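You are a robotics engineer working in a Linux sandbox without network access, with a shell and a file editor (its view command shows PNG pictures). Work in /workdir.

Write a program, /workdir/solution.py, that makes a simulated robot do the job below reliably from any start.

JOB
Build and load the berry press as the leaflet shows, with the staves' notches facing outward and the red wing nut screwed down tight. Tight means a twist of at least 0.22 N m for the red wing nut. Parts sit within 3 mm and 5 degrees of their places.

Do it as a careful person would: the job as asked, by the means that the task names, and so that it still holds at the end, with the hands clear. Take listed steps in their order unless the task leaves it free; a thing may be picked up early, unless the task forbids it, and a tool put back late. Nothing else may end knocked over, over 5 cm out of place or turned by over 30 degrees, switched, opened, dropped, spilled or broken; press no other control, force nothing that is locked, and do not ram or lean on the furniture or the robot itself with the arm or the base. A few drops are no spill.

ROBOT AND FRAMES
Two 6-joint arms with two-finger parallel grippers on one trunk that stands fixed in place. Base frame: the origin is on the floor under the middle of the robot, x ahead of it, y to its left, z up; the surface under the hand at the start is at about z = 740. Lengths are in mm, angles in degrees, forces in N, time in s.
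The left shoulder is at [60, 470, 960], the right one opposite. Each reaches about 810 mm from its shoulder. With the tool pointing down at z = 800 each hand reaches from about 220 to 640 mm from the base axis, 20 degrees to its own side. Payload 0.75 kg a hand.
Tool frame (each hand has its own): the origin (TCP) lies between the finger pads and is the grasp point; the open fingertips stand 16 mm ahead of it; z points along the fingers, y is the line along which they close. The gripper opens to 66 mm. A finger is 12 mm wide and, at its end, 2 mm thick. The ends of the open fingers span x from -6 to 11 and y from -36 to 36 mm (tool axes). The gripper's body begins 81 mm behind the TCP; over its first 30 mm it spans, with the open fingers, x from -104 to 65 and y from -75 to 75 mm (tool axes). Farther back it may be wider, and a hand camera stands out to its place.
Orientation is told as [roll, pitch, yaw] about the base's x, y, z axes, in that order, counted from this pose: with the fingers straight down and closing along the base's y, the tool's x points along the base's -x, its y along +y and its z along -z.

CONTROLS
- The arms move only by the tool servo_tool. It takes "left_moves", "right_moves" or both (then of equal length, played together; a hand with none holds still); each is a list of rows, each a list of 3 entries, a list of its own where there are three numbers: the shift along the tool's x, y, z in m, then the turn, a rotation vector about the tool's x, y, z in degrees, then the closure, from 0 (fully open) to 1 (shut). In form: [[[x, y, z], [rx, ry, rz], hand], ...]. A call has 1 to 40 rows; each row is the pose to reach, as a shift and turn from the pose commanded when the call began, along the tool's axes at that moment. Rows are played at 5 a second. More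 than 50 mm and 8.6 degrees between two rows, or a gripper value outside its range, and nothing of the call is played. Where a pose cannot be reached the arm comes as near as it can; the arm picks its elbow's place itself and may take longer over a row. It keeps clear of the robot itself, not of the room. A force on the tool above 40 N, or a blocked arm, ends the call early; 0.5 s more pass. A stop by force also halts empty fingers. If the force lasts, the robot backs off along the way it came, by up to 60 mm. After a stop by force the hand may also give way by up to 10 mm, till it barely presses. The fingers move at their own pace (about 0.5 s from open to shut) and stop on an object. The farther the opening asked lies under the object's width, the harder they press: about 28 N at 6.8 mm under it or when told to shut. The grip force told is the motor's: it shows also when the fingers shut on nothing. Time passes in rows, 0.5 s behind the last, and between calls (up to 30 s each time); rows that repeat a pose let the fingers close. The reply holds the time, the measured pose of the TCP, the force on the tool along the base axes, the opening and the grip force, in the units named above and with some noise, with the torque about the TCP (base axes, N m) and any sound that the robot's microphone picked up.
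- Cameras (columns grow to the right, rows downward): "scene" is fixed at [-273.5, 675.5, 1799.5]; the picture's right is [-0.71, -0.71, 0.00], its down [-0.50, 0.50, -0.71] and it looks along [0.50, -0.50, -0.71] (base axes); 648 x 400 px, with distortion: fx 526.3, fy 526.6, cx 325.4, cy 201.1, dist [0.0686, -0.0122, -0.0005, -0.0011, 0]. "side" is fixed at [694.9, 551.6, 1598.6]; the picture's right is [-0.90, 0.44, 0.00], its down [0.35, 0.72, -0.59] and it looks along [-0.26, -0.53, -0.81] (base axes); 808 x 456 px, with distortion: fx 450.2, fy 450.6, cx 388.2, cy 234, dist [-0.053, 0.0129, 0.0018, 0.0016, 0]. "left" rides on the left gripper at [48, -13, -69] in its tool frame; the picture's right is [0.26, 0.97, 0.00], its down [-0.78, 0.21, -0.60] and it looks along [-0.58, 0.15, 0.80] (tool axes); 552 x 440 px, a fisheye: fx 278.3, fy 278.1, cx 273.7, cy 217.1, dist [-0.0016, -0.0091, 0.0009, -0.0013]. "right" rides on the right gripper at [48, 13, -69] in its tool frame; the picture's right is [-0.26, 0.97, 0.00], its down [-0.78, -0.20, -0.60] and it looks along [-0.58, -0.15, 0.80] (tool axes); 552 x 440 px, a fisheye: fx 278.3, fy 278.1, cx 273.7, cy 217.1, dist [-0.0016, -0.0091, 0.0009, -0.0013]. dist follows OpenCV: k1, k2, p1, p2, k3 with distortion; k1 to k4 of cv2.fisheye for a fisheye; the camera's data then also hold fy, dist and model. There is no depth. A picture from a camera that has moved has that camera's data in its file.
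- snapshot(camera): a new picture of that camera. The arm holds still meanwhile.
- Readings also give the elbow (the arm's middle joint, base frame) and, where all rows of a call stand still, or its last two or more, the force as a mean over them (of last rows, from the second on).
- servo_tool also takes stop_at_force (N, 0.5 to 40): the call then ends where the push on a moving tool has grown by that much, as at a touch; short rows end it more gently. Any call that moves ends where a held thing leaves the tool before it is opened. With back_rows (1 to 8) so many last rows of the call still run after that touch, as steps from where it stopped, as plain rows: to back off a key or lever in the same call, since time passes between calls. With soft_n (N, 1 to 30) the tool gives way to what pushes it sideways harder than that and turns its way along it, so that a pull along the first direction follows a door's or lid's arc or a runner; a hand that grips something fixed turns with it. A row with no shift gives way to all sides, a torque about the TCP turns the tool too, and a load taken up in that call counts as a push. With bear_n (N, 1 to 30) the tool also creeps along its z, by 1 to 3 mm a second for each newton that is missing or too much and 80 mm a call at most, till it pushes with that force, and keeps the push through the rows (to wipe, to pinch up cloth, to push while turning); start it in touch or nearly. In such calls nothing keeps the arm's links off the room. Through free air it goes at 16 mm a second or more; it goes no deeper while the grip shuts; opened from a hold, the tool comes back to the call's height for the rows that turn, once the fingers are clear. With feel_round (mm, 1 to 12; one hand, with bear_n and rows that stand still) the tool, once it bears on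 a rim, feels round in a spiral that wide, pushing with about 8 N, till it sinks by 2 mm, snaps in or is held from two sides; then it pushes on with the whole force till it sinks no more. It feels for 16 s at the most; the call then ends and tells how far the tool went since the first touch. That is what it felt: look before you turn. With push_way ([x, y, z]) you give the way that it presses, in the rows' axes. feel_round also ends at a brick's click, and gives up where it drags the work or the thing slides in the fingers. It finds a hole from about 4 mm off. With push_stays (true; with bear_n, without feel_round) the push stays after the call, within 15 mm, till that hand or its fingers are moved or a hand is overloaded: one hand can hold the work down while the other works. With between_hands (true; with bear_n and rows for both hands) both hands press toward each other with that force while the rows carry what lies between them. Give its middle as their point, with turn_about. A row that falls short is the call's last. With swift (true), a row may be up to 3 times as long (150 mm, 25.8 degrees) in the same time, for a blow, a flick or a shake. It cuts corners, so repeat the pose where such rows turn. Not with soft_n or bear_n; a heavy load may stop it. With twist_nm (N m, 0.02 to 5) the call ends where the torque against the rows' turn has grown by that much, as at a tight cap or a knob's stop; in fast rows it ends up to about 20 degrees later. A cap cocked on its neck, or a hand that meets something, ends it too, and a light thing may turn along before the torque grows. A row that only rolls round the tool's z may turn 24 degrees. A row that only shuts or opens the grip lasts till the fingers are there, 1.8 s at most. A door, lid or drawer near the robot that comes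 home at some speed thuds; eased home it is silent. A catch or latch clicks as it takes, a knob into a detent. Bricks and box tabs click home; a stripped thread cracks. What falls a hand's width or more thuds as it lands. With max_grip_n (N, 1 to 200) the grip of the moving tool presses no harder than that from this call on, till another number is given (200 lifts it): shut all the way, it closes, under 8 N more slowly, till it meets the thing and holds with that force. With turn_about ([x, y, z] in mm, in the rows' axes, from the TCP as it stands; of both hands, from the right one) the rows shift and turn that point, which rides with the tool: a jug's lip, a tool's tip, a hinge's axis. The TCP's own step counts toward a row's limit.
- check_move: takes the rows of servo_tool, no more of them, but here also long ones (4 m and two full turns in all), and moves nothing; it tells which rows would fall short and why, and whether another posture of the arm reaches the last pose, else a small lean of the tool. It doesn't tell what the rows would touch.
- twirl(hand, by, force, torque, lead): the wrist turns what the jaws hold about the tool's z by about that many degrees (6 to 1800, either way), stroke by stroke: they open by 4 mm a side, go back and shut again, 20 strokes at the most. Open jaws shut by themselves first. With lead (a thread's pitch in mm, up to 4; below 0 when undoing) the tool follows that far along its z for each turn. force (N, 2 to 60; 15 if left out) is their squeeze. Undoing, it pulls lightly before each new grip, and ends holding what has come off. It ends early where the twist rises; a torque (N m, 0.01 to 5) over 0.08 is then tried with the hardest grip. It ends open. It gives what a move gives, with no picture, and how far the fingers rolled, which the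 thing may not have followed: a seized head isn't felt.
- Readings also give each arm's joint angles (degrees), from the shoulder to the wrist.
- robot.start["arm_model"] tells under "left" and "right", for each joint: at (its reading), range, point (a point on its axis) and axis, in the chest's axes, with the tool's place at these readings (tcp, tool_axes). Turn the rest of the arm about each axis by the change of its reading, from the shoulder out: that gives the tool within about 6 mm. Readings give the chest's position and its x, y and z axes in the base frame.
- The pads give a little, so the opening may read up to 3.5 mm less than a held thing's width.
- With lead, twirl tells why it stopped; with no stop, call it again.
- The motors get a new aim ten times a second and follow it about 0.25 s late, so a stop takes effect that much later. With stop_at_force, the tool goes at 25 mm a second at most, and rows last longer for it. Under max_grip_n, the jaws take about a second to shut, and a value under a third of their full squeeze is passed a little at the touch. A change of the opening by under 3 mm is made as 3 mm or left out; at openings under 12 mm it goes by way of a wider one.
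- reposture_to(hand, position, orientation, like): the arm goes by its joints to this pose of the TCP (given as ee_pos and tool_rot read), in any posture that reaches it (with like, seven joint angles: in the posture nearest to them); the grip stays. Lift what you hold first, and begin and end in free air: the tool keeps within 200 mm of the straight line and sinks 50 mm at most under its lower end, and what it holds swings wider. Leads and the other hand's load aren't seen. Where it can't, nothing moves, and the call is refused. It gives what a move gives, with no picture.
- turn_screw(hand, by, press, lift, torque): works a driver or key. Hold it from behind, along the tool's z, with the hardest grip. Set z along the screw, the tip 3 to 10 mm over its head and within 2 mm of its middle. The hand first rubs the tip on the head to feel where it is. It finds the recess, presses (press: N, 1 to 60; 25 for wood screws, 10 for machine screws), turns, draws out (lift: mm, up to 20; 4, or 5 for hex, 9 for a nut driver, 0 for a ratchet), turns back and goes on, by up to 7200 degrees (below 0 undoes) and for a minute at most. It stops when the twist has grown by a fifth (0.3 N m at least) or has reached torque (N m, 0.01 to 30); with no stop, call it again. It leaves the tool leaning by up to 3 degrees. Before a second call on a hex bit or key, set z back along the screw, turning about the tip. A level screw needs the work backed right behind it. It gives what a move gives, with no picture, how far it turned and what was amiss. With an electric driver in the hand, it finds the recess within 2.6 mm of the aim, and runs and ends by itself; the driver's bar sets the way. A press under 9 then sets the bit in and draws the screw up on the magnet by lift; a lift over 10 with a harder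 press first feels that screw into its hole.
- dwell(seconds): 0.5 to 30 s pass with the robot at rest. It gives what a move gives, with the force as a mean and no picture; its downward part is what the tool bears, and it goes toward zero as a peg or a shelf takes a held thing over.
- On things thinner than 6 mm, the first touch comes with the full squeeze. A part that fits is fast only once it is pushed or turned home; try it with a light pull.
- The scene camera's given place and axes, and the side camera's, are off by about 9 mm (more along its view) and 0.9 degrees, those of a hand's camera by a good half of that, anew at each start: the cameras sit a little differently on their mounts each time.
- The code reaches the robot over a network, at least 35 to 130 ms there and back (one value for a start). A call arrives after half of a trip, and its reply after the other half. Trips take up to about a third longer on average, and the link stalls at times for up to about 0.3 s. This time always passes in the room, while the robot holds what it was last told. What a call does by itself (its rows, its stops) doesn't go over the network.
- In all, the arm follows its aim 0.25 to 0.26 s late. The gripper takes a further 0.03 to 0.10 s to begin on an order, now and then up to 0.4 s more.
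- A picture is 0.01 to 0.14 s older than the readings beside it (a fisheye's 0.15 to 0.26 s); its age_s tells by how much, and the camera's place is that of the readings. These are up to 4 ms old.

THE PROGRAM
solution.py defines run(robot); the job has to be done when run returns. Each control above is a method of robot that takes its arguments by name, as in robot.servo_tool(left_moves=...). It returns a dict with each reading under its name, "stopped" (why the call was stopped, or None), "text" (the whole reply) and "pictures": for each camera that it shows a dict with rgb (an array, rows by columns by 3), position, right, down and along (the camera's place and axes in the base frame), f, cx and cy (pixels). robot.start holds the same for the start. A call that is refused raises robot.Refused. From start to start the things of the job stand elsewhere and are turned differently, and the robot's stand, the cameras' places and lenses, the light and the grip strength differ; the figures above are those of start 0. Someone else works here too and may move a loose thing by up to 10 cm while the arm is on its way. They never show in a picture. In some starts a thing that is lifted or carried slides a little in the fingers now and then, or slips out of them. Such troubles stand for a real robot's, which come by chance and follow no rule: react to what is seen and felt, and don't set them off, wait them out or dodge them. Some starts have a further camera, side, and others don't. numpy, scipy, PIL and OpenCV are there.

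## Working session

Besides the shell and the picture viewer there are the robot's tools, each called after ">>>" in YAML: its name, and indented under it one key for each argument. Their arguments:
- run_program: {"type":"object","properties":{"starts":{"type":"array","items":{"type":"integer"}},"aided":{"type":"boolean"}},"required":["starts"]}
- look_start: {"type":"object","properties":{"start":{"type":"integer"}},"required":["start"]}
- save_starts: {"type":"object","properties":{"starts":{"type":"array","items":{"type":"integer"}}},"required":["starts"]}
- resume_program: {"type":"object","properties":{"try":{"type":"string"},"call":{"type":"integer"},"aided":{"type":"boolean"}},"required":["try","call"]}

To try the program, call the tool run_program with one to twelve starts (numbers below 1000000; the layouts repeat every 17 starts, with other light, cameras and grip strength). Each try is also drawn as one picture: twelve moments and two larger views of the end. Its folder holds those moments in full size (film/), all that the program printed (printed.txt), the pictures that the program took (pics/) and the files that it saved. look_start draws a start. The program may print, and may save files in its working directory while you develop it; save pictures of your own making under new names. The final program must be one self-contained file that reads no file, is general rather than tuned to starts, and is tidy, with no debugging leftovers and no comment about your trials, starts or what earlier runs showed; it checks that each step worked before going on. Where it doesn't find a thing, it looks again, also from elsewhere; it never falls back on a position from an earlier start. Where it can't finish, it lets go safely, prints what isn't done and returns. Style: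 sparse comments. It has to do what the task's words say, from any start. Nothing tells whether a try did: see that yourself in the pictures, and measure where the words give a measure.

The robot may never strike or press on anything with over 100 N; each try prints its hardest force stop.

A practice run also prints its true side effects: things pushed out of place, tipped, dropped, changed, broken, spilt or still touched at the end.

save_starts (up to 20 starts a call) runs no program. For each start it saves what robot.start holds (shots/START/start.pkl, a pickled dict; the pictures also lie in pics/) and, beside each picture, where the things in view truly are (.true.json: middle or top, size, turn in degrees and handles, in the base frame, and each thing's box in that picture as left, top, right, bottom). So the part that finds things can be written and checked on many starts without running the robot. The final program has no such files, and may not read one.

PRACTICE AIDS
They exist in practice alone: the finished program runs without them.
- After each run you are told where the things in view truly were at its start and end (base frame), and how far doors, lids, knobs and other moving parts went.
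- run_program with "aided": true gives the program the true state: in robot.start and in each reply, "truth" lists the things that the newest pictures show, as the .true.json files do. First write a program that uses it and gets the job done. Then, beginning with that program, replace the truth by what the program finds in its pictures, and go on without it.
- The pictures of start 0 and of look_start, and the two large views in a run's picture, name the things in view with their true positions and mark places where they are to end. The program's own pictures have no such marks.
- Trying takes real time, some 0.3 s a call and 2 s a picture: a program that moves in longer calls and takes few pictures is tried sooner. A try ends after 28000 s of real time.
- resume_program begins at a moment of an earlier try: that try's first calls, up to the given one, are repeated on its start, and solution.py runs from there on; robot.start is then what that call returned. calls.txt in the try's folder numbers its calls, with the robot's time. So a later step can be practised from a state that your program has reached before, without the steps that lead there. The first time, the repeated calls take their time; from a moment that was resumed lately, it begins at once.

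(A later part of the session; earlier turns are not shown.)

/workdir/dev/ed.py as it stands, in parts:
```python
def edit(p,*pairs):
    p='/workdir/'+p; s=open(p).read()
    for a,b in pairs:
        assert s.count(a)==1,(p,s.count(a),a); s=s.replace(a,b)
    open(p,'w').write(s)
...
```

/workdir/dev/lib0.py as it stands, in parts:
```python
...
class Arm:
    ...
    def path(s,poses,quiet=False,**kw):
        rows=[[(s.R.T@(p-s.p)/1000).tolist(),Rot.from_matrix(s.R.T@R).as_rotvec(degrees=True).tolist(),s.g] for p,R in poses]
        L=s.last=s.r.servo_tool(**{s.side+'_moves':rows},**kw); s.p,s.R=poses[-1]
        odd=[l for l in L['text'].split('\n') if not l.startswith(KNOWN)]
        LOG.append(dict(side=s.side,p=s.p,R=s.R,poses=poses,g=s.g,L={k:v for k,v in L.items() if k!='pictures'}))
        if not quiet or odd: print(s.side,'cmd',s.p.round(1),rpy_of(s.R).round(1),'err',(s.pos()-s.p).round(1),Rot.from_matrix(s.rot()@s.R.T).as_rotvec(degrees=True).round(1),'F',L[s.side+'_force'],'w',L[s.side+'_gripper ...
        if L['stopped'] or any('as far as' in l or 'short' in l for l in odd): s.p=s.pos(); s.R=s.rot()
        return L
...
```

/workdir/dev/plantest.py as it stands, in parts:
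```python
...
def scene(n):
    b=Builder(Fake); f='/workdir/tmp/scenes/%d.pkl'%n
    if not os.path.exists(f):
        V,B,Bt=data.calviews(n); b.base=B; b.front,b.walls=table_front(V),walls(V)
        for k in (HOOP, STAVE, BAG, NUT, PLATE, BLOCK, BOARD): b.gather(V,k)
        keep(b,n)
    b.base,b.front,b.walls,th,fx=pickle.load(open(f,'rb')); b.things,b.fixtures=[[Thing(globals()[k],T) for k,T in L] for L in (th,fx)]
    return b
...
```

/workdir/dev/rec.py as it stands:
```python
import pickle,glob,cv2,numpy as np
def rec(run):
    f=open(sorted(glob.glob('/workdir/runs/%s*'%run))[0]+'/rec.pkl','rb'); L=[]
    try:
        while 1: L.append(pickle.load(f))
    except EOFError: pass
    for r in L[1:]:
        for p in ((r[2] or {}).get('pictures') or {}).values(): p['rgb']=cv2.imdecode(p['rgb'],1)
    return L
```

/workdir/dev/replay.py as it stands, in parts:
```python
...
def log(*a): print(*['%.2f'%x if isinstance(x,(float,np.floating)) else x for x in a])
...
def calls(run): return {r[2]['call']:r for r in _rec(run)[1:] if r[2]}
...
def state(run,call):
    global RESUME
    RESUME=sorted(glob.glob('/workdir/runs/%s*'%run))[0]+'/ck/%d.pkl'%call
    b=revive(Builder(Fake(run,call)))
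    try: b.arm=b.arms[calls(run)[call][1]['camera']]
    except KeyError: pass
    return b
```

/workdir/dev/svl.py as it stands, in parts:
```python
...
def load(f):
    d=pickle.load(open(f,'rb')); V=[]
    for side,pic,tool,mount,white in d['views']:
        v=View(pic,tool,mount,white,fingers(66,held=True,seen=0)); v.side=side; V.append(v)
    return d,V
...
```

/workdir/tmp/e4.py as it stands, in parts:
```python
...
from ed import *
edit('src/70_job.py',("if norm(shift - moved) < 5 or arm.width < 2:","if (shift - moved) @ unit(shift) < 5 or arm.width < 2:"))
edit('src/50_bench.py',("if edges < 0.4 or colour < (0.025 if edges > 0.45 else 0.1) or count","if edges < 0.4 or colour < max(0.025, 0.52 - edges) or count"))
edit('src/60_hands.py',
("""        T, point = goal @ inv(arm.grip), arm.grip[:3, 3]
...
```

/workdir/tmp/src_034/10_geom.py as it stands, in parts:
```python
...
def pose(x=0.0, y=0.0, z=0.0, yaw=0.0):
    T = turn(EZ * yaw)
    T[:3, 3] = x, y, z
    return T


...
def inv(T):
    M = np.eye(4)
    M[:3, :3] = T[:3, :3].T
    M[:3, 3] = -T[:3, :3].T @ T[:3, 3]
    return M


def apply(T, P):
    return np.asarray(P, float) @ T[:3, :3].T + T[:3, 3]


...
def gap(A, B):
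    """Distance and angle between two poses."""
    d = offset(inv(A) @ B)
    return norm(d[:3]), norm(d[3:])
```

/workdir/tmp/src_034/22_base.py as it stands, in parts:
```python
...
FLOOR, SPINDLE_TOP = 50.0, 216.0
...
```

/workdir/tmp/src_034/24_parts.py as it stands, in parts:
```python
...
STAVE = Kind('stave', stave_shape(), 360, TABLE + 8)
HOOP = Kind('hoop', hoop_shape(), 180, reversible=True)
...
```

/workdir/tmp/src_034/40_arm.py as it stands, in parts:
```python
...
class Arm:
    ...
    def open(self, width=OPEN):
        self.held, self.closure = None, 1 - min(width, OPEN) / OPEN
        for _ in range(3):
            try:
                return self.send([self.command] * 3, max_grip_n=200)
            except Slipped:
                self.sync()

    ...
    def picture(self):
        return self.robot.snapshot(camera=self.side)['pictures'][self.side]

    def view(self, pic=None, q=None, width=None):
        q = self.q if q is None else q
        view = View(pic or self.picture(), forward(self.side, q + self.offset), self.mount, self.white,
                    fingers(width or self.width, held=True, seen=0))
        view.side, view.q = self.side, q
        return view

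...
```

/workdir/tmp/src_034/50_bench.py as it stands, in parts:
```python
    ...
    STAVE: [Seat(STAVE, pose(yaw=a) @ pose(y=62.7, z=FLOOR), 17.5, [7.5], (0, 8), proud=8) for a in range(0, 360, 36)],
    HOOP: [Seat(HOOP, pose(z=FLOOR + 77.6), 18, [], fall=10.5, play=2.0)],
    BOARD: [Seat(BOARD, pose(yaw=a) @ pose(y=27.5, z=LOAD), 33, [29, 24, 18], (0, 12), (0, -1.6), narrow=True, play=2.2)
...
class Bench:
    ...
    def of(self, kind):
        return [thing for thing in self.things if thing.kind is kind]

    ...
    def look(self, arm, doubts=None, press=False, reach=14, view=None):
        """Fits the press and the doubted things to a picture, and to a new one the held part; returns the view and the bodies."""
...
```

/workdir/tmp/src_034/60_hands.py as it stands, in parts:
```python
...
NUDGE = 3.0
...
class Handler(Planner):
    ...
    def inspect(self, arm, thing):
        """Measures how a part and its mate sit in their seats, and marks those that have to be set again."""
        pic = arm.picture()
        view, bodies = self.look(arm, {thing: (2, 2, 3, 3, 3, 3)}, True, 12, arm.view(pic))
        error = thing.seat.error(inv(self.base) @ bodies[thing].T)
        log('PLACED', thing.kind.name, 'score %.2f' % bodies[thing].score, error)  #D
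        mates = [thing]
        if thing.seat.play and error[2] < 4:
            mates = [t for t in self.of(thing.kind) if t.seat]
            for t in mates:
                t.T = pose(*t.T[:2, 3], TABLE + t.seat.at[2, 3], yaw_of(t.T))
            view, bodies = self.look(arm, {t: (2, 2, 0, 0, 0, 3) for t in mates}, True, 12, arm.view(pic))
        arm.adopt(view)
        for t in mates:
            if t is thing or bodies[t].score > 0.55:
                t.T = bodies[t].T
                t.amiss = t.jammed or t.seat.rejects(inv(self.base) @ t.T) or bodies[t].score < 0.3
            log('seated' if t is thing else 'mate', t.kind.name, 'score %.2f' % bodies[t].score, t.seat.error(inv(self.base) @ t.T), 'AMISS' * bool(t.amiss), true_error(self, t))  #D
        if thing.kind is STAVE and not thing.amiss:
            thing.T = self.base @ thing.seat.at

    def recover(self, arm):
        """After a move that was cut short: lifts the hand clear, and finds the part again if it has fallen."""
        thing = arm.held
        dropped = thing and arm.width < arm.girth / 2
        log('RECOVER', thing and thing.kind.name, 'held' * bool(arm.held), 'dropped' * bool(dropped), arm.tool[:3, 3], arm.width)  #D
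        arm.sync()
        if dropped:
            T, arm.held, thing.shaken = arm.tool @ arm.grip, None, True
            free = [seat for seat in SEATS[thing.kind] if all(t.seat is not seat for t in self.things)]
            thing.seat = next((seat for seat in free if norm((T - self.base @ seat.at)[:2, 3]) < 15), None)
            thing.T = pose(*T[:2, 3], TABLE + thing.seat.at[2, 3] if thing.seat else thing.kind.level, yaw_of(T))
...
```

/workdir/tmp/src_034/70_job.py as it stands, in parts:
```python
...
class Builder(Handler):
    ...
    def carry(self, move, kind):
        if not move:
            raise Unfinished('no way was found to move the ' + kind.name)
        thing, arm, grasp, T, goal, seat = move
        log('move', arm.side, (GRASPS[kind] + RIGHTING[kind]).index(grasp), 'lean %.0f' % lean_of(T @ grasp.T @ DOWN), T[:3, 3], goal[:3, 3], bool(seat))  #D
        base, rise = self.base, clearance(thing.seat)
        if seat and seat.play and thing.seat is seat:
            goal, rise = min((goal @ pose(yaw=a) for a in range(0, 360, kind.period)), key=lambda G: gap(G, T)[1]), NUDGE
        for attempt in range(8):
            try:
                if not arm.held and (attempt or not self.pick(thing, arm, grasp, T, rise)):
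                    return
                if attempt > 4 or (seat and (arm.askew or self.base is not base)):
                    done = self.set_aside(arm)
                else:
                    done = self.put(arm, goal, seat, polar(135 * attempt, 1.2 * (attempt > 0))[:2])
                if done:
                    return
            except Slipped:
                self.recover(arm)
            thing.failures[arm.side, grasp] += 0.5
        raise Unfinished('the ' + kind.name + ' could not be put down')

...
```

```bash
cd /workdir && grep -H "seated hoop.*TRUE\|all hoop.*TRUE" runs/*/log.txt | sed -E 's/ +/ /g; s/\[ /[/g; s/ \]/]/g; s/runs.//; s/.log.txt//' | cut -c1-170 | tail -40; grep -h -A8 '"hoop"\|hoop' shots/0/pics/000_left.true.json 2>/dev/null | head -20; python3 - <<'E'
import json,glob
for f in glob.glob('/workdir/shots/[0-3]/**/*scene.true.json',recursive=True):
    t=json.load(open(f)); t=t.get('things',t) if isinstance(t,dict) else t
    for x in t:
        if 'hoop' in x['name']: print(x)
E
```

```text
026_start50:[748 1082] seated hoop score 0.45 [2.1 -1.3 -0. 0. 0.7] AMISS TRUE [1.1 -0.4 -0.6] yaw 1.3 tilt 0 base [-2.4 4.]
026_start50:[772 1110] seated hoop score 0.48 [2.4 -0.8 -0. 0. 1.] AMISS TRUE [1.1 -0.4 -0.6] yaw 1.3 tilt 0 base [-2.4 4.]
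026_start51:[376 630] seated hoop score 0.53 [-0.3 -2.6 -0. 0. -0.2] AMISS TRUE [-0.3 -2.3 -0.6] yaw 0.3 tilt 0 base [-5.9 1.]
026_start51:[399 660] seated hoop score 0.48 [-1.9 -0.4 -0. 0. 0.4] AMISS TRUE [-1. -0.2 -0.6] yaw 0.3 tilt 0 base [-5.9 1.]
026_start51:[420 684] seated hoop score 0.48 [-1.5 0.2 -0. 0. 0.1] TRUE [-0.9 0.8 -0.6] yaw 0.3 tilt 0 base [-5.9 1.]
026_start51:[522 849] fine after all hoop [-1.4 -0. -0.4 0.3 0.2] TRUE [-0.9 0.8 -0.6] yaw 0.3 tilt 0 base [-5.9 1.]
026_start53:[338 559] seated hoop score 0.52 [0.2 0.9 -0. 0. -0.1] TRUE [-0.8 0.8 -0.6] yaw -0.6 tilt 0 base [-11.5 -3.3]
026_start53:[630 965] fine after all hoop [-1. 1.2 -0.2 0.2 0.1] TRUE [-1.8 0.9 -0.6] yaw -0.6 tilt 0 base [-11.5 -3.3]
027_start54:[393 675] seated hoop score 0.56 [-0.4 -1.8 -0. 0. 1.2] AMISS TRUE [-0.8 -2.4 -0.6] yaw 1.0 tilt 0 base [-5.5 0.3]
027_start54:[414 702] seated hoop score 0.50 [-1.6 -0.3 -0. 0. -0.1] TRUE [-0.7 -0.4 -0.6] yaw -0.0 tilt 0 base [-5.5 0.3]
027_start54:[547 872] fine after all hoop [0.1 0.8 -0.6 0.6 0.6] TRUE [-0.7 -0.4 -0.6] yaw -0.0 tilt 0 base [-5.5 0.3]
027_start55:[343 579] seated hoop score 0.56 [-1. -1. -0. 0. 1.2] TRUE [-1. -1.2 -0.6] yaw 1.0 tilt 0 base [1.6 1.2]
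027_start55:[460 764] fine after all hoop [-1.4 -0.7 -0.3 0.4 0.2] TRUE [-1. -1.2 -0.6] yaw 1.0 tilt 0 base [1.6 1.2]
027_start56:[419 650] seated hoop score 0.55 [-0. -0.2 -0. 0. -0.4] TRUE [-0.4 -1.4 -0.6] yaw -0.4 tilt 0 base [-4.4 -2.]
027_start56:[591 895] seated hoop score 0.48 [-0.4 -0. -0. 0. -0.3] TRUE [0.5 -0.4 -0.6] yaw -0.4 tilt 0 base [-4.4 -2.]
027_start57:[516 847] seated hoop score 0.58 [1.5 -0.1 -0. 0. -0.4] TRUE [0.4 0.1 -0.6] yaw 0.6 tilt 0 base [-7.2 2.8]
027_start57:[676 1069] fine after all hoop [-1.3 -1.1 -0.4 0.4 -0.4] TRUE [-2.4 -0.8 -0.6] yaw 0.6 tilt 0 base [-7.2 2.8]
027_start58:[472 829] seated hoop score 0.49 [0.9 -0.3 -0. 0. 1.6] TRUE [0.3 -1.3 -0.6] yaw 1.7 tilt 0 base [-5. 2.2]
027_start58:[573 976] seated hoop score 0.45 [-1. -0.5 -0. 0. -0.7] TRUE [-1.5 0. -0.6] yaw -0.3 tilt 0 base [-5. 2.2]
027_start59:[359 584] seated hoop score 0.57 [-0.9 -1.7 -0. 0. -0.4] AMISS TRUE [-1.5 -1.3 -0.6] yaw -0.8 tilt 0 base [-0.9 -4.9]
027_start59:[375 605] seated hoop score 0.51 [0.2 -1. -0. 0. 0.] TRUE [0.5 -0.4 -0.6] yaw -0.8 tilt 0 base [-0.9 -4.9]
027_start59:[486 772] fine after all hoop [0.3 -1.2 -0.1 0.4 0.2] TRUE [0.5 -0.4 -0.6] yaw -0.8 tilt 0 base [-0.9 -4.9]
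028_start60:[342 575] seated hoop score 0.50 [1. -1.4 -0. 0. -0.4] TRUE [1.6 -2.5 -0.6] yaw -0.6 tilt 0 base [-9.3 -0.6]
028_start60:[475 770] seated hoop score 0.51 [1.7 0.9 -0. 0. -0.5] AMISS TRUE [1.9 0.5 -0.6] yaw -0.6 tilt 0 base [-9.3 -0.6]
028_start60:[492 790] seated hoop score 0.54 [1. 0.3 -0. 0. 0.1] TRUE [0.8 -0.4 -0.6] yaw 0.4 tilt 0 base [-9.3 -0.6]
028_start61:[455 716] seated hoop score 0.59 [0.2 -2.4 -0. 0. 1.8] AMISS TRUE [-0.7 -2.4 -0.6] yaw 2.1 tilt 0 base [-2.1 -2.5]
028_start61:[477 746] seated hoop score 0.42 [1.6 0.1 -0. 0. -0.3] TRUE [-0.1 0.7 -0.6] yaw 1.1 tilt 0 base [-2.1 -2.5]
028_start61:[575 893] fine after all hoop [1. 0.1 -0.6 0.3 -0.] TRUE [-0.1 0.7 -0.6] yaw 1.1 tilt 0 base [-2.1 -2.5]
028_start62:[436 699] seated hoop score 0.57 [-0.3 -0.6 -0. 0. 0.7] TRUE [0.6 -0.4 -0.6] yaw 1.5 tilt 0 base [-1.5 2.5]
028_start62:[624 963] fine after all hoop [0.9 0.2 -0.5 0.4 0.4] TRUE [1.8 1.5 -0.6] yaw 1.5 tilt 0 base [-1.5 2.5]
028_start63:[416 702] seated hoop score 0.53 [0.9 -1.4 -0. 0. 0.7] TRUE [0.4 -1.4 -0.6] yaw 1.5 tilt 0 base [-9.6 2.8]
028_start63:[673 1072] fine after all hoop [-0.9 -1.4 -0.3 0.1 1.1] TRUE [-0.6 -1.4 -0.6] yaw 1.5 tilt 0 base [-9.6 2.8]
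028_start64:[420 727] seated hoop score 0.52 [0.2 1.9 -0. 0. -0.3] AMISS TRUE [0.2 1.6 -0.6] yaw -1.1 tilt 0 base [-0.2 -3.1]
028_start64:[422 731] fine after all hoop [-0.2 1.6 -0.7 0.1 -0.3] TRUE [0.2 1.6 -0.6] yaw -1.1 tilt 0 base [-0.2 -3.1]
028_start64:[599 995] seated hoop score 0.49 [-1.9 0.1 -0. 0. -0.2] AMISS TRUE [-1.8 0.6 -0.6] yaw -0.1 tilt 0 base [-0.2 -3.1]
028_start64:[619 1019] seated hoop score 0.47 [-1.9 0.9 -0. 0. 0.] AMISS TRUE [-0.8 1.6 -0.6] yaw -0.1 tilt 0 base [-0.2 -3.1]
028_start64:[641 1044] seated hoop score 0.48 [-2.1 0.1 -0. 0. 0.4] AMISS TRUE [-0.8 0.6 -0.6] yaw -0.1 tilt 0 base [-0.2 -3.1]
028_start66:[383 629] seated hoop score 0.53 [-0.1 -0.7 -0. 0. 0.4] TRUE [-0.8 -0.4 -0.6] yaw 0.1 tilt 0 base [-3.2 -3.9]
028_start67:[365 592] seated hoop score 0.54 [-0.8 0.8 -0. 0. -0.4] TRUE [-1.8 0.6 -0.6] yaw 0.7 tilt 0 base [-2.7 4.5]
028_start67:[454 711] fine after all hoop [-0.9 0.1 -0.4 0.5 2.3] TRUE [-1.8 0.6 -0.6] yaw 0.7 tilt 0 base [-2.7 4.5]
{"time_s": 0.0, "things": [{"name": "press base", "centre": [372.0, 18.0, 848.0], "size": [198.0, 233.0, 216.0], "yaw": -84.0, "tilt": 0, "foot_top_z": [740.0, 956.0], "box": [87, -9, 266, 184]}, {"name": "oak stave", "centre": [458.0, 373.0, 795.0], "size": [29.0, 14.0, 95.0], "yaw": -63.0, "tilt": 0, "foot_top_z": [748.0, 843.0]}, {"name": "oak stave", "centre": [479.0, 334.0, 795.0], "size": [29.0, 14.0, 95.0], "yaw": -63.0, "tilt": 0, "foot_top_z": [748.0, 843.0]}, {"name": "oak stave", "centre": [499.0, 295.0, 795.0], "size": [29.0, 14.0, 95.0], "yaw": -63.0, "tilt": 0, "foot_top_z": [748.0, 843.0], "box": [339, 209, 371, 257]}, {"name": "oak stave", "centre": [519.0, 255.0, 795.0], "size": [29.0, 14.0, 95.0], "yaw": -63.0, "tilt": 0, "foot_top_z": [748.0, 843.0], "box": [313, 214, 341, 263]}, {"name":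 "oak stave", "centre": [539.0, 216.0, 795.0], "size": [29.0, 14.0, 95.0], "yaw": -63.0, "tilt": 0, "foot_top_z": [748.0, 843.0], "box": [284, 218, 309, 267]}, {"name": "oak stave", "centre": [512.0, 400.0, 795.0], "size": [29.0, 14.0, 95.0], "yaw": -63.0, "tilt": 0, "foot_top_z": [748.0, 843.0], "box": [407, 255, 421, 271]}, {"name": "oak stave", "centre": [532.0, 361.0, 795.0], "size": [29.0, 14.0, 95.0], "yaw": -63.0, "tilt": 0, "foot_top_z": [748.0, 843.0]}, {"name": "oak stave", "centre": [552.0, 322.0, 795.0], "size": [29.0, 14.0, 95.0], "yaw": -63.0, "tilt": 0, "foot_top_z": [748.0, 843.0], "box": [340, 239, 371, 284]}, {"name": "oak stave", "centre": [572.0, 283.0, 795.0], "size": [29.0, 14.0, 95.0], "yaw": -63.0, "tilt": 0, "foot_top_z": [748.0, 843.0], "box": [316, 245, 342, 289]}, {"name": "oak stave", "centre": [592.0, 244.0, 795.0], "size": [29.0, 14.0, 95.0], "yaw": -63.0, "tilt": 0, "foot_top_z": [748.0, 843.0], "box": [292, 248, 314, 292]}, {"name": "green hoop", "centre": [291.0, 272.0, 748.0], "size": [184.0, 146.0, 16.0], "yaw": -82.0, "tilt": 0, "foot_top_z": [740.0, 756.0], "box": [318, 20, 456, 144]}, {"name": "pulp bag", "centre": [336.0, -188.0, 775.0], "size": [95.0, 38.0, 62.0], "yaw": -89.0, "tilt": 0, "foot_top_z": [744.0, 806.0], "box": [7, 15, 94, 90]}, {"name": "half board", "centre": [301.0, -461.0, 760.0], "size": [106.0, 53.0, 40.0], "yaw": -73.0, "tilt": 0, "foot_top_z": [740.0, 780.0]}, {"name": "press block", "centre": [383.0, -319.0, 758.0], "size": [24.0, 56.0, 36.0], "yaw": 79.0, "tilt": 0, "foot_top_z": [740.0, 776.0], "box": [-13, 53, 30, 112]}, {"name": "pulp bag", "centre": [266.0, -189.0, 775.0], "size": [95.0, 38.0, 62.0], "yaw": 91.0, "tilt": 0, "foot_top_z": [744.0, 806.0], "box": [8, -36, 112, 56]}]}
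{'name': 'green hoop', 'centre': [372.0, 237.0, 748.0], 'size': [184.0, 146.0, 16.0], 'yaw': -99.0, 'tilt': 0, 'foot_top_z': [740.0, 756.0], 'box': [288, 233, 354, 288]}
{'name': 'green hoop', 'centre': [336.0, 445.0, 748.0], 'size': [184.0, 146.0, 16.0], 'yaw': -89.0, 'tilt': 0, 'foot_top_z': [740.0, 756.0], 'box': [285, 282, 367, 372]}
{'name': 'green hoop', 'centre': [291.0, 272.0, 748.0], 'size': [184.0, 146.0, 16.0], 'yaw': -82.0, 'tilt': 0, 'foot_top_z': [740.0, 756.0], 'box': [248, 285, 312, 348]}
{'name': 'green hoop', 'centre': [414.0, 346.0, 748.0], 'size': [184.0, 146.0, 16.0], 'yaw': 104.0, 'tilt': 0, 'foot_top_z': [740.0, 756.0], 'box': [291, 249, 342, 295]}
```

```bash
cd /workdir && python3 - <<'E'
import sys; sys.path.insert(0,'dev')
from ed import *
edit('src/50_bench.py',("pose(z=FLOOR + 77.6), 18, [], fall=10.5, play=2.0)","pose(z=FLOOR + 77), 18.5, [], fall=11, play=2.1)"))
edit('src/60_hands.py',
("""        if thing.kind is STAVE and not thing.amiss:
            thing.T = self.base @ thing.seat.at
""","""        if thing.kind is STAVE and not thing.amiss:
            thing.T = self.base @ thing.seat.at
        if thing.kind is HOOP and self.wedged(arm, pic):
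            thing.amiss = thing.jammed = True

    def wedged(self, arm, pic):
        \"\"\"Whether the hoop holds a stave tipped inward, where it would stand in the way of the boards.\"\"\"
        staves, top = [t for t in self.of(STAVE) if t.seat], np.array([0, -7, 95])
        bodies = self.look(arm, {t: (0.3, 1, 0.3, 2, 0.5, 0.5) for t in staves}, True, 10, arm.view(pic))[1]
        leans = [top[1] - apply(inv(t.T) @ bodies[t].T, top)[1] for t in staves if bodies[t].score > 0.4]
        log('leans', np.array(leans))  #D
        return max(leans, default=0) > 2.5
"""))
E
python3 build.py && cd dev && cat > t1.py <<'E'
from replay import *
import re
for d in sorted(glob.glob('/workdir/runs/034_*')):
    run=os.path.basename(d); print(run)
    for l in open(d+'/log.txt'):
        m=re.match(r'\[(\d+) \d+\] PLACED hoop',l)
        if m:
            b=state(run,int(m[1])); b.wedged(b.arm,b.arm.picture())
E
python3 t1.py
```

```text
2515 lines
034_start80
leans [-0.3  0.1  0.8  0.4  3.2 -0.   0. ]
leans [ 0.3 -0.1  0.5  0.1 -0.4  0.5 -0.2  0.2  0.1  0.3]
034_start81
leans [ 0.2  0.7  1.4 -0.3  2.   1.2  1.2 -0.2  0.3]
leans [ 0.8  0.3  0.1 -0.6 -0.   1.1 -0.2 -0.3 -0.3  0.4]
034_start82
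leans [ 0.1  0.6 -0.6  4.5  0.2  0.7 -0.4 -0.8  0.6]
leans [ 0.3  0.2 -0.2  4.  -0.5 -0.1  0.2  0.3 -0.6 -0.7]
034_start83
leans [ 0.4  0.1  1.2 -0.9  4.2 -1.1  0.2  2. ]
leans [ 0.2  0.9  0.1  0.1  0.5  0.3 -0.6 -0.   0.5 -0.4]
034_start84
leans [ 0.6 -0.3 -0.2  0.5  0.6  0.5 -0.2]
leans [ 0.3 -0.2 -0.1  0.1 -0.3 -0.1 -0.2  0.3  0.3 -0.2]
leans [ 0.2 -0.4  0.  -0.4 -0.4 -0.  -0.3  0.3  0.3 -0.2]
034_start85
leans [ 0.7 -0.3  0.5  0.7 -0.1 -2.   2.3  2.9 -0.9]
leans [ 1.1  0.4  1.1 -0.   0.5  0.   0.3 -0.8 -0.5 -0.3]
leans [ 0.4  0.2  0.7 -0.1  0.4 -0.2  0.1 -0.9 -0.6 -0.4]
034_start86
leans [-0.5  5.3 -0.2 -0.5  0.5 -0.2 -0.4  0.1  0. ]
leans [ 0.5 -0.   0.4  0.2  0.7  0.1  0.2  1.   0.2  1. ]
leans [ 0.7 -0.   0.1  0.2  0.6  1.6 -0.2 -0.2  0.2  1.6]
leans [ 0.5 -0.6  0.1  0.3  0.5  0.7 -0.   0.7  0.2  0.7]
034_start87
leans [ 1.3 -0.3  1.7 -0.8 -0.   0.6 -0.4  0.2 -0.3]
leans [-0.2 -0.4  0.1 -0.5  0.8  0.8 -0.2  0.1 -0.3 -0.4]
034_start88
leans [-0.2 -0.   0.4  0.4 -0.2 -0.2  1.   0.2  2.9]
leans [-0.1  0.8 -0.5  1.2 -0.1 -0.3  0.   0.1  0.1 -0.7]
leans [-0.2  0.7 -0.4  0.3  0.2  0.   0.5  0.2  0.3 -0.2]
leans [-0.3  0.2 -0.3  0.7 -0.1 -0.4  0.5 -0.  -0.  -0.6]
034_start89
leans [-0.4  0.3 -0.2  4.1 -0.3  0.3  0.3 -1. ]
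leans [-0.6  0.7  0.6 -0.2 -0.2  0.2  0.2  0.6 -0.  -0.7]
```

```bash
cd /workdir && python3 - <<'E'
import sys; sys.path.insert(0,'dev')
from ed import *
edit('src/70_job.py',("key=lambda G: gap(G, T)[1]), NUDGE\n","key=lambda G: gap(G, T)[1]), NUDGE + 5 * thing.jammed\n"))
E
./lg 034_start82 | awk -F'[][ ]' '$2>=66 && $2<=93' | grep -v "settled\|arrived"| cut -c1-140;  ./lg 034_start84 | awk -F'[][ ]' '$2>=44 && $2<=62' | grep -v "settled\|arrived" | cut -c1-140
```

```text
[66 145] drag [-26.8 -32.1 0.2 3.1 -1.8 0.8] [-18.4 -7.4 -11] 6.80 [17.9 26.7 0.4]
[67 147] drag [-38.7 -44.5 0.5 2.9 -1.9 -0.1] [-22.5 -6.9 -11.9] 6.80 [17.8 26.1 -0.1]
[68 149] drag [-52.1 -56.4 0.9 3.2 -1.9 -0.9] [-25.9 -5.9 -12.6] 6.80 [19.1 25.8 0.3]
[69 151] drag [-64.6 -66 1 3 -1.9 -1.8] [-31.3 -5.2 -12.8] 6.80 [19.6 22.9 0.9]
[70 153] drag [-68.7 -68.4 1.1 3.1 -2.1 -2.3] [-36.6 -4 -13] 6.80 [22.7 24.9 0.7]
[75 161] place base 0.77 True [3.1 -8.3 0 0 0 -6.3]
[75 161] base at [321.9 27.4 740 0 0 -93.7] awkward 2.40 shift left [-10.2 17.2 0]
[83 180] rim [0.8 -1.2 3.7 -0.4 -0.4 -0.9]
[84 182] drag [-1.6 2.5 -0.3 -2.8 -1.5 -1] [-8.6 14.7 -14.4] 7.60 [14.8 -24.9 -8.4]
[85 184] drag [-7.7 12.2 -0.2 -3.9 -2.3 -1.1] [-11.1 19.7 -15] 7.60 [15 -25 0.1]
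[86 186] drag [-8.6 13.8 0 -4.4 -2.6 -0.9] [-12.8 23.1 -12] 7.60 [13.7 -23.9 7.2]
[88 190] STOPPED stopped in row 1 (left hand): the force on the tool passed its limit at 40 N (the readings are from after the stop); the co
[93 197] place base 0.77 True [1.2 -1 0 0 0 0.6]
[93 197] base at [314.5 40.3 740 0 0 -93.1] awkward 0.01 shift None None
[93 197] MARK draw_base real 385
[93 197] plan pulp bag 0 cost 6.6 64 [162, 164]
[93 197] move right 133 lean 12 [292.7 -150.2 744] [343.9 38.7 790] True
[47 102] rim [1.1 0.1 2.3 -0.5 -0.5 -0.2]
[48 104] drag [-1.8 2.8 0.2 -3.2 -1.8 0] [-10 13.4 -12.9] 7.80 [17.5 -29.1 -4.4]
[49 106] drag [-10.9 17.2 0.5 -3.5 -1.8 -0.2] [-12.6 15.1 -14] 7.80 [17.1 -28.8 -0.7]
[50 108] drag [-20.6 32.4 0.8 -3.6 -2.1 -0.3] [-14.9 15.9 -14.8] 7.80 [17 -28.5 0.1]
[51 110] drag [-31.7 48.3 0.9 -3.6 -2.2 0] [-16.2 15.7 -15.5] 7.80 [18.1 -27.2 -0.1]
[52 112] drag [-42.8 62.7 1.2 -4 -2.3 0.4] [-18.1 16.5 -16.3] 7.80 [18.3 -26.3 0]
[53 114] drag [-50.3 71.5 1.7 -4.3 -2.5 0.6] [-20.6 17.9 -17.5] 7.80 [17.8 -24.6 -0.4]
[55 118] STOPPED stopped in row 1 (left hand): the force on the tool passed its limit at 40 N (the readings are from after the stop); the co
[60 124] place base 0.75 False [0.6 0.9 0 0 0 0.8]
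[60 124] base at [301.2 36.6 740 0 0 -89.1] awkward 0.00 shift None None
[60 124] MARK draw_base real 306
[60 124] plan pulp bag 0 cost 7.1 60 [155, 172]
[60 124] move right 135 lean 24 [298.4 -263.5 744] [330.7 37.1 790] True
```

```bash
cd /workdir/dev && python3 - <<'E'
from replay import *
for run,cs in (('034_start82',range(85,92)),('034_start84',range(52,59)),('034_start82',range(69,74))):
    C=calls(run)
    for c in cs:
        n,a,r=C[c][:3]
        if n=='snapshot': continue
        s='left' if 'left_moves' in a or a.get('hand')=='left' else 'right'
        rows=a.get(s+'_moves')
        print(c,n,rows and (len(rows),np.round(np.array(rows[-1][0])*1000,1),round(rows[-1][2],2)),r[s+'_ee_pos'],r[s+'_force'],r[s+'_gripper_width'],(r['stopped'] or '')[60:200])
E
```

```text
85 servo_tool (7, array([ -1.7, -16.9,   4.7]), 1.0) [261.6, 114.8, 811.5] [15.0, -25.0, 0.1] 7.6 
86 servo_tool (6, array([  0.7, -11.1,  10.3]), 1.0) [260.7, 116.4, 811.6] [13.7, -23.9, 7.2] 7.6 
87 servo_tool (12, array([  0.4,  31.6, -18.6]), 1.0) [261.1, 115.5, 812.0] [-3.5, 4.5, 0.1] 7.0 
88 servo_tool (3, array([0., 0., 0.]), 0.8) [260.9, 115.9, 812.1] [0.7, -2.4, 2.3] 12.7 ts limit at 40 N (the readings are from after the stop); the commanded pose is now the measured one
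89 reposture_to None [260.9, 115.9, 812.2] [-1.3, 3.1, -3.2] 12.7 
90 servo_tool (3, array([0., 0., 0.]), 0.8) [261.0, 115.8, 812.4] [-1.9, 2.7, -2.3] 12.7 
91 servo_tool (9, array([ -0.2,   2.3, -78.4]), 0.8) [260.8, 115.2, 884.8] [0.8, -1.2, -6.6] 13.0 
52 servo_tool (7, array([ -2.7, -19.7,   0.5]), 1.0) [251.8, 106.5, 810.1] [18.3, -26.3, 0.0] 7.8 
53 servo_tool (9, array([ -2.9, -13.9,   0.4]), 1.0) [244.3, 115.2, 810.6] [17.8, -24.6, -0.4] 7.8 
54 servo_tool (10, array([10.4, 26.7, -7.2]), 1.0) [244.7, 115.9, 811.5] [-5.5, 10.0, 4.1] 7.2 
55 servo_tool (3, array([0., 0., 0.]), 0.8) [244.6, 116.6, 811.4] [0.0, 0.0, -1.4] 13.1 ts limit at 40 N (the readings are from after the stop); the commanded pose is now the measured one
56 reposture_to None [244.8, 116.7, 811.5] [-1.4, 2.0, -3.5] 13.1 
57 servo_tool (3, array([0., 0., 0.]), 0.8) [244.9, 116.5, 811.7] [-1.5, 2.7, -2.1] 13.1 
58 servo_tool (9, array([  7.2,   1.8, -77.9]), 0.8) [246.6, 116.8, 884.3] [0.2, 1.0, -5.7] 13.1 
69 servo_tool (7, array([  3.1, -20.1,   0.9]), 1.0) [252.6, -32.8, 809.6] [19.6, 22.9, 0.9] 6.8 
70 servo_tool (4, array([ 3.9, -9.3,  0.5]), 1.0) [248.5, -35.4, 809.6] [22.7, 24.9, 0.7] 6.8 
71 servo_tool (12, array([-18.7,  34.2,  -4.6]), 1.0) [246.2, -36.2, 809.9] [-8.6, -15.0, 6.3] 6.2 
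72 servo_tool (3, array([0., 0., 0.]), 0.8) [245.3, -36.3, 809.9] [-8.0, -16.6, 6.9] 11.6 
73 servo_tool (9, array([ 11.1,  -3.1, -82.4]), 0.8) [244.2, -34.6, 878.9] [0.4, 1.4, -5.1] 13.2 
```

```bash
cd /workdir && ./lg 034_start86 | awk -F'[][ ]' '$2>=86 && $2<=260' | grep -v "settled\|arrived"| cut -c1-130 | head -90
```

```text
[88 186] grip 0.64 0.69 [0.4 -1 1.9 0.4 0.1 -0.9]
[88 186] aim 0.74 [3.3 -1.3 -1.2 -0.1 0.3 0.4]
[92 191] grip 0.70 0.70 [0.1 0 0.1 0 0 0]
[92 191] aim 0.75 [0 0.1 -0.1 0 0 -0.1]
[92 191] gate [0.3 0.6 0.4 -0.1 -0.2 0]
[93 194] sunk to 7.50 [0.1 0.5 -6.9 -0.2 0 -0.1] [-2.8 -2.1 2]
[94 194] grip 0.70 0.70 [0 0 0.1 0 0 0]
[94 194] aim 0.73 [0 -0.1 0.2 0 0.1 0.1]
[94 194] gate [0.1 0.5 -0.6 -0.2 0 -0.2]
[95 195] sunk to 0.50 [1.1 0.9 0.5 0 -0.1 -0.2] [-9.8 -9.7 3.2]
[103 204] PLACED pulp bag score 0.80 [0.7 0.1 -1 2.6 0.8]
[103 204] seated pulp bag score 0.74 [2.1 -0.4 0 0 0.3] AMISS 
[103 204] plan pulp bag 0 cost 7.9 58 [57]
[103 204] move left 190 lean 24 [441.7 119.1 790] [442.4 121 790] True
[106 212] sight pulp bag score 0.84 merit 0.66 [-0.4 0.1 0.5 0.6 0.6 -0.5] [3.6 -3 -0.4 0 0.3 -0.1]
[106 212] fine after all pulp bag [1.7 -0.2 0.5 0.9 -0.2] 
[106 212] plan pulp bag 1 cost 10.5 51 [203]
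[106 212] move right 116 lean 35 [451.7 -160.3 744] [384.2 130.7 790] True
[109 220] sight pulp bag score 0.77 merit 0.64 [1.8 -0.6 0 0 0 1.5] [0.2 0.8 3.6 -0.1 0 0]
[113 226] gripped 36.10 34.70 30.50 [1.5 0.7 -0.6 0.3 0 0]
[117 236] grip 0.32 0.45 [-3.6 -0.2 5.8 0 -0.1 -3.4]
[117 236] aim 0.70 [1.5 -0.2 0 0.1 -0.2 0]
[119 238] grip 0.40 0.38 [-0.2 0 0.3 0.1 0 -0.2]
[119 238] aim 0.70 [0.3 0.2 -0.1 0 -0.1 0]
[119 238] gate [-0.3 -0.5 0 -0.1 0.3 0]
[120 240] sunk to 7.50 [-2.5 -0.3 -8 0 0.1 0.1] [0.3 -0.4 2.7]
[122 241] grip 0.38 0.42 [-1.6 0.2 2.7 0.9 -0.2 -1.3]
[122 241] aim 0.63 [0 0.3 0 -0.1 0 0]
[122 241] gate [1.2 1.2 -3.5 -0.1 -1.3 1.2]
[128 247] grip 0.43 0.43 [0.1 -0.1 -0.2 0 0 -0.2]
[128 247] aim 0.64 [0.2 0.1 0.3 -0.1 0.1 0]
[128 247] gate [-2 1.1 -2 -0.1 -0.3 0.4]
[133 251] grip 0.38 0.40 [0.1 -0.1 -0.2 0 0 -0.1]
[133 251] aim 0.64 [0 0 -0.3 0 0 -0.1]
[133 251] gate [-0.4 1.3 -3.5 -0.6 -1.6 0.2]
[134 254] sunk to 0.50 [-1.7 0.9 -5.7 -1 -1.6 0.1] [-12.8 -21.6 7]
[134 254] SNAGGED (10.129141267489363, 5.3207050919540295)
[137 260] grip 0.38 0.42 [0.6 -0.1 -1.7 -0.2 0.1 0.6]
[137 260] aim 0.69 [0.4 0.1 1.3 0.3 -0.2 0]
[140 263] grip 0.34 0.42 [-1.5 -0.3 1.9 0.1 0.1 0]
[140 263] aim 0.67 [0.1 0 -1.3 -0.2 0.1 0]
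[140 263] gate [0.1 2.4 1.1 0.6 -0.3 0.1]
[145 268] grip 0.39 0.43 [0.2 0.1 -0.3 0.7 0.1 -0.8]
[145 268] aim 0.67 [-0.6 -0.7 -0.2 -0.2 0.1 0.1]
[145 268] gate [0.7 1.3 0.6 0.5 -1 0.7]
[148 270] grip 0.36 0.45 [1.3 0 -1.7 -0.1 0.1 0.7]
[148 270] aim 0.67 [0.4 0.8 0 0.1 -0.1 -0.1]
[148 270] gate [-0.6 -2.1 0.9 0.2 -0.4 -0.6]
[149 272] sunk to 7.50 [-2.3 0 -7.1 0.3 -0.6 -0.2] [2.2 3 2.8]
[154 276] grip 0.34 0.43 [-0.2 -0.3 1.5 0.4 -0.1 -0.2]
[154 276] aim 0.65 [0.1 0 0.1 -0.1 0 0]
[154 276] gate [-0.9 0.7 -2.5 -0.1 -1.6 0]
[160 282] grip 0.41 0.45 [0 -0.2 -0.6 0.8 0.2 0]
[160 282] aim 0.62 [0.2 0.1 0.1 0 0 0]
[160 282] gate [-0.3 0.7 0.3 -0.4 -1.6 0]
[161 284] sunk to 0.50 [-1.9 -0.1 -5 -1 -1.7 0.2] [2.9 2.4 6.5]
[161 284] SNAGGED (9.088681239491534, 5.584776840223193)
[164 290] grip 0.38 0.45 [1.1 -0.2 -1.8 -0.2 0.1 0.7]
[164 290] aim 0.68 [0 -0.5 -0.1 0.2 0 0.1]
[169 296] grip 0.43 0.44 [0.1 0 -0.1 0 0 0.1]
[169 296] aim 0.69 [-0.1 0.2 0 -0.1 -0.1 -0.1]
[169 296] gate [-0.4 -0.5 0.6 0 -0.3 0]
[170 298] sunk to 7.50 [-0.4 -0.2 -8.2 0.1 -0.2 0] [2.4 2.1 2.2]
[175 302] grip 0.33 0.45 [-0.5 0 1.7 0.3 -0.1 -0.2]
[175 302] aim 0.65 [0.1 0.1 -0.1 -0.2 0.1 0]
[175 302] gate [-0.7 0.5 -3.2 0.1 -0.7 0.1]
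[176 305] sunk to 0.50 [-0.3 -0.4 -4.9 -0.3 -1.3 0.6] [-7.6 -12.7 7.1]
[176 305] SNAGGED (8.635409551916249, 5.04092697314029)
[179 311] grip 0.38 0.44 [-1.4 -0.4 -1.1 0.2 0 0.6]
[179 311] aim 0.70 [0 -0.2 -0.2 0.1 0 0]
[184 317] grip 0.41 0.43 [0.1 0 -0.3 0 0 0]
[184 317] aim 0.68 [0.3 -0.1 -0.2 -0.1 0 -0.1]
[184 317] gate [-0.5 0.5 -0.6 -0.2 -0.1 0.2]
[185 319] sunk to 7.50 [-2.8 0.1 -12.3 -0.4 -0.2 0.2] [-5.4 -10.9 7.5]
[193 327] grip 0.44 0.46 [0 0 -0.1 0 0 -0.3]
[193 327] aim 0.62 [0.1 0.6 0.3 -0.1 0 0.1]
[193 327] gate [-1.9 1.2 1.7 -1.1 -1.9 0.4]
[199 333] grip 0.43 0.44 [0.1 -0.1 0.4 -0.1 0 -0.8]
[199 333] aim 0.64 [0 -0.3 -0.2 0 0.1 0]
[199 333] gate [-1.4 1 0.2 -0.6 -1.3 1]
[205 339] grip 0.43 0.45 [0 -0.1 -0.1 0 0 0]
[205 339] aim 0.64 [-0.1 0.3 0.2 -0.1 0 0]
[205 339] gate [-0.6 0.9 -1.9 -0.6 -1.4 0]
[206 341] sunk to 0.50 [-2.4 -0.1 -4 -1.2 -1 0] [3.6 -0.2 5.9]
[215 351] PLACED pulp bag score 0.72 [-0.2 0.2 -0.5 1 1.2]
[215 351] mate pulp bag score 0.67 [1.6 -0.3 0 0 -0.4] 
[215 351] seated pulp bag score 0.71 [-0.6 0 0 0 0.7] 
[215 351] MARK pulp bag real 595
[215 351] plan stave 9 cost 14.8 28 [27, 27, 26, 24, 32, 7, 7, 12, 12, 16]
[215 351] move left 57 lean 12 [617.9 248.7 748] [351.5 136.1 790] True
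```

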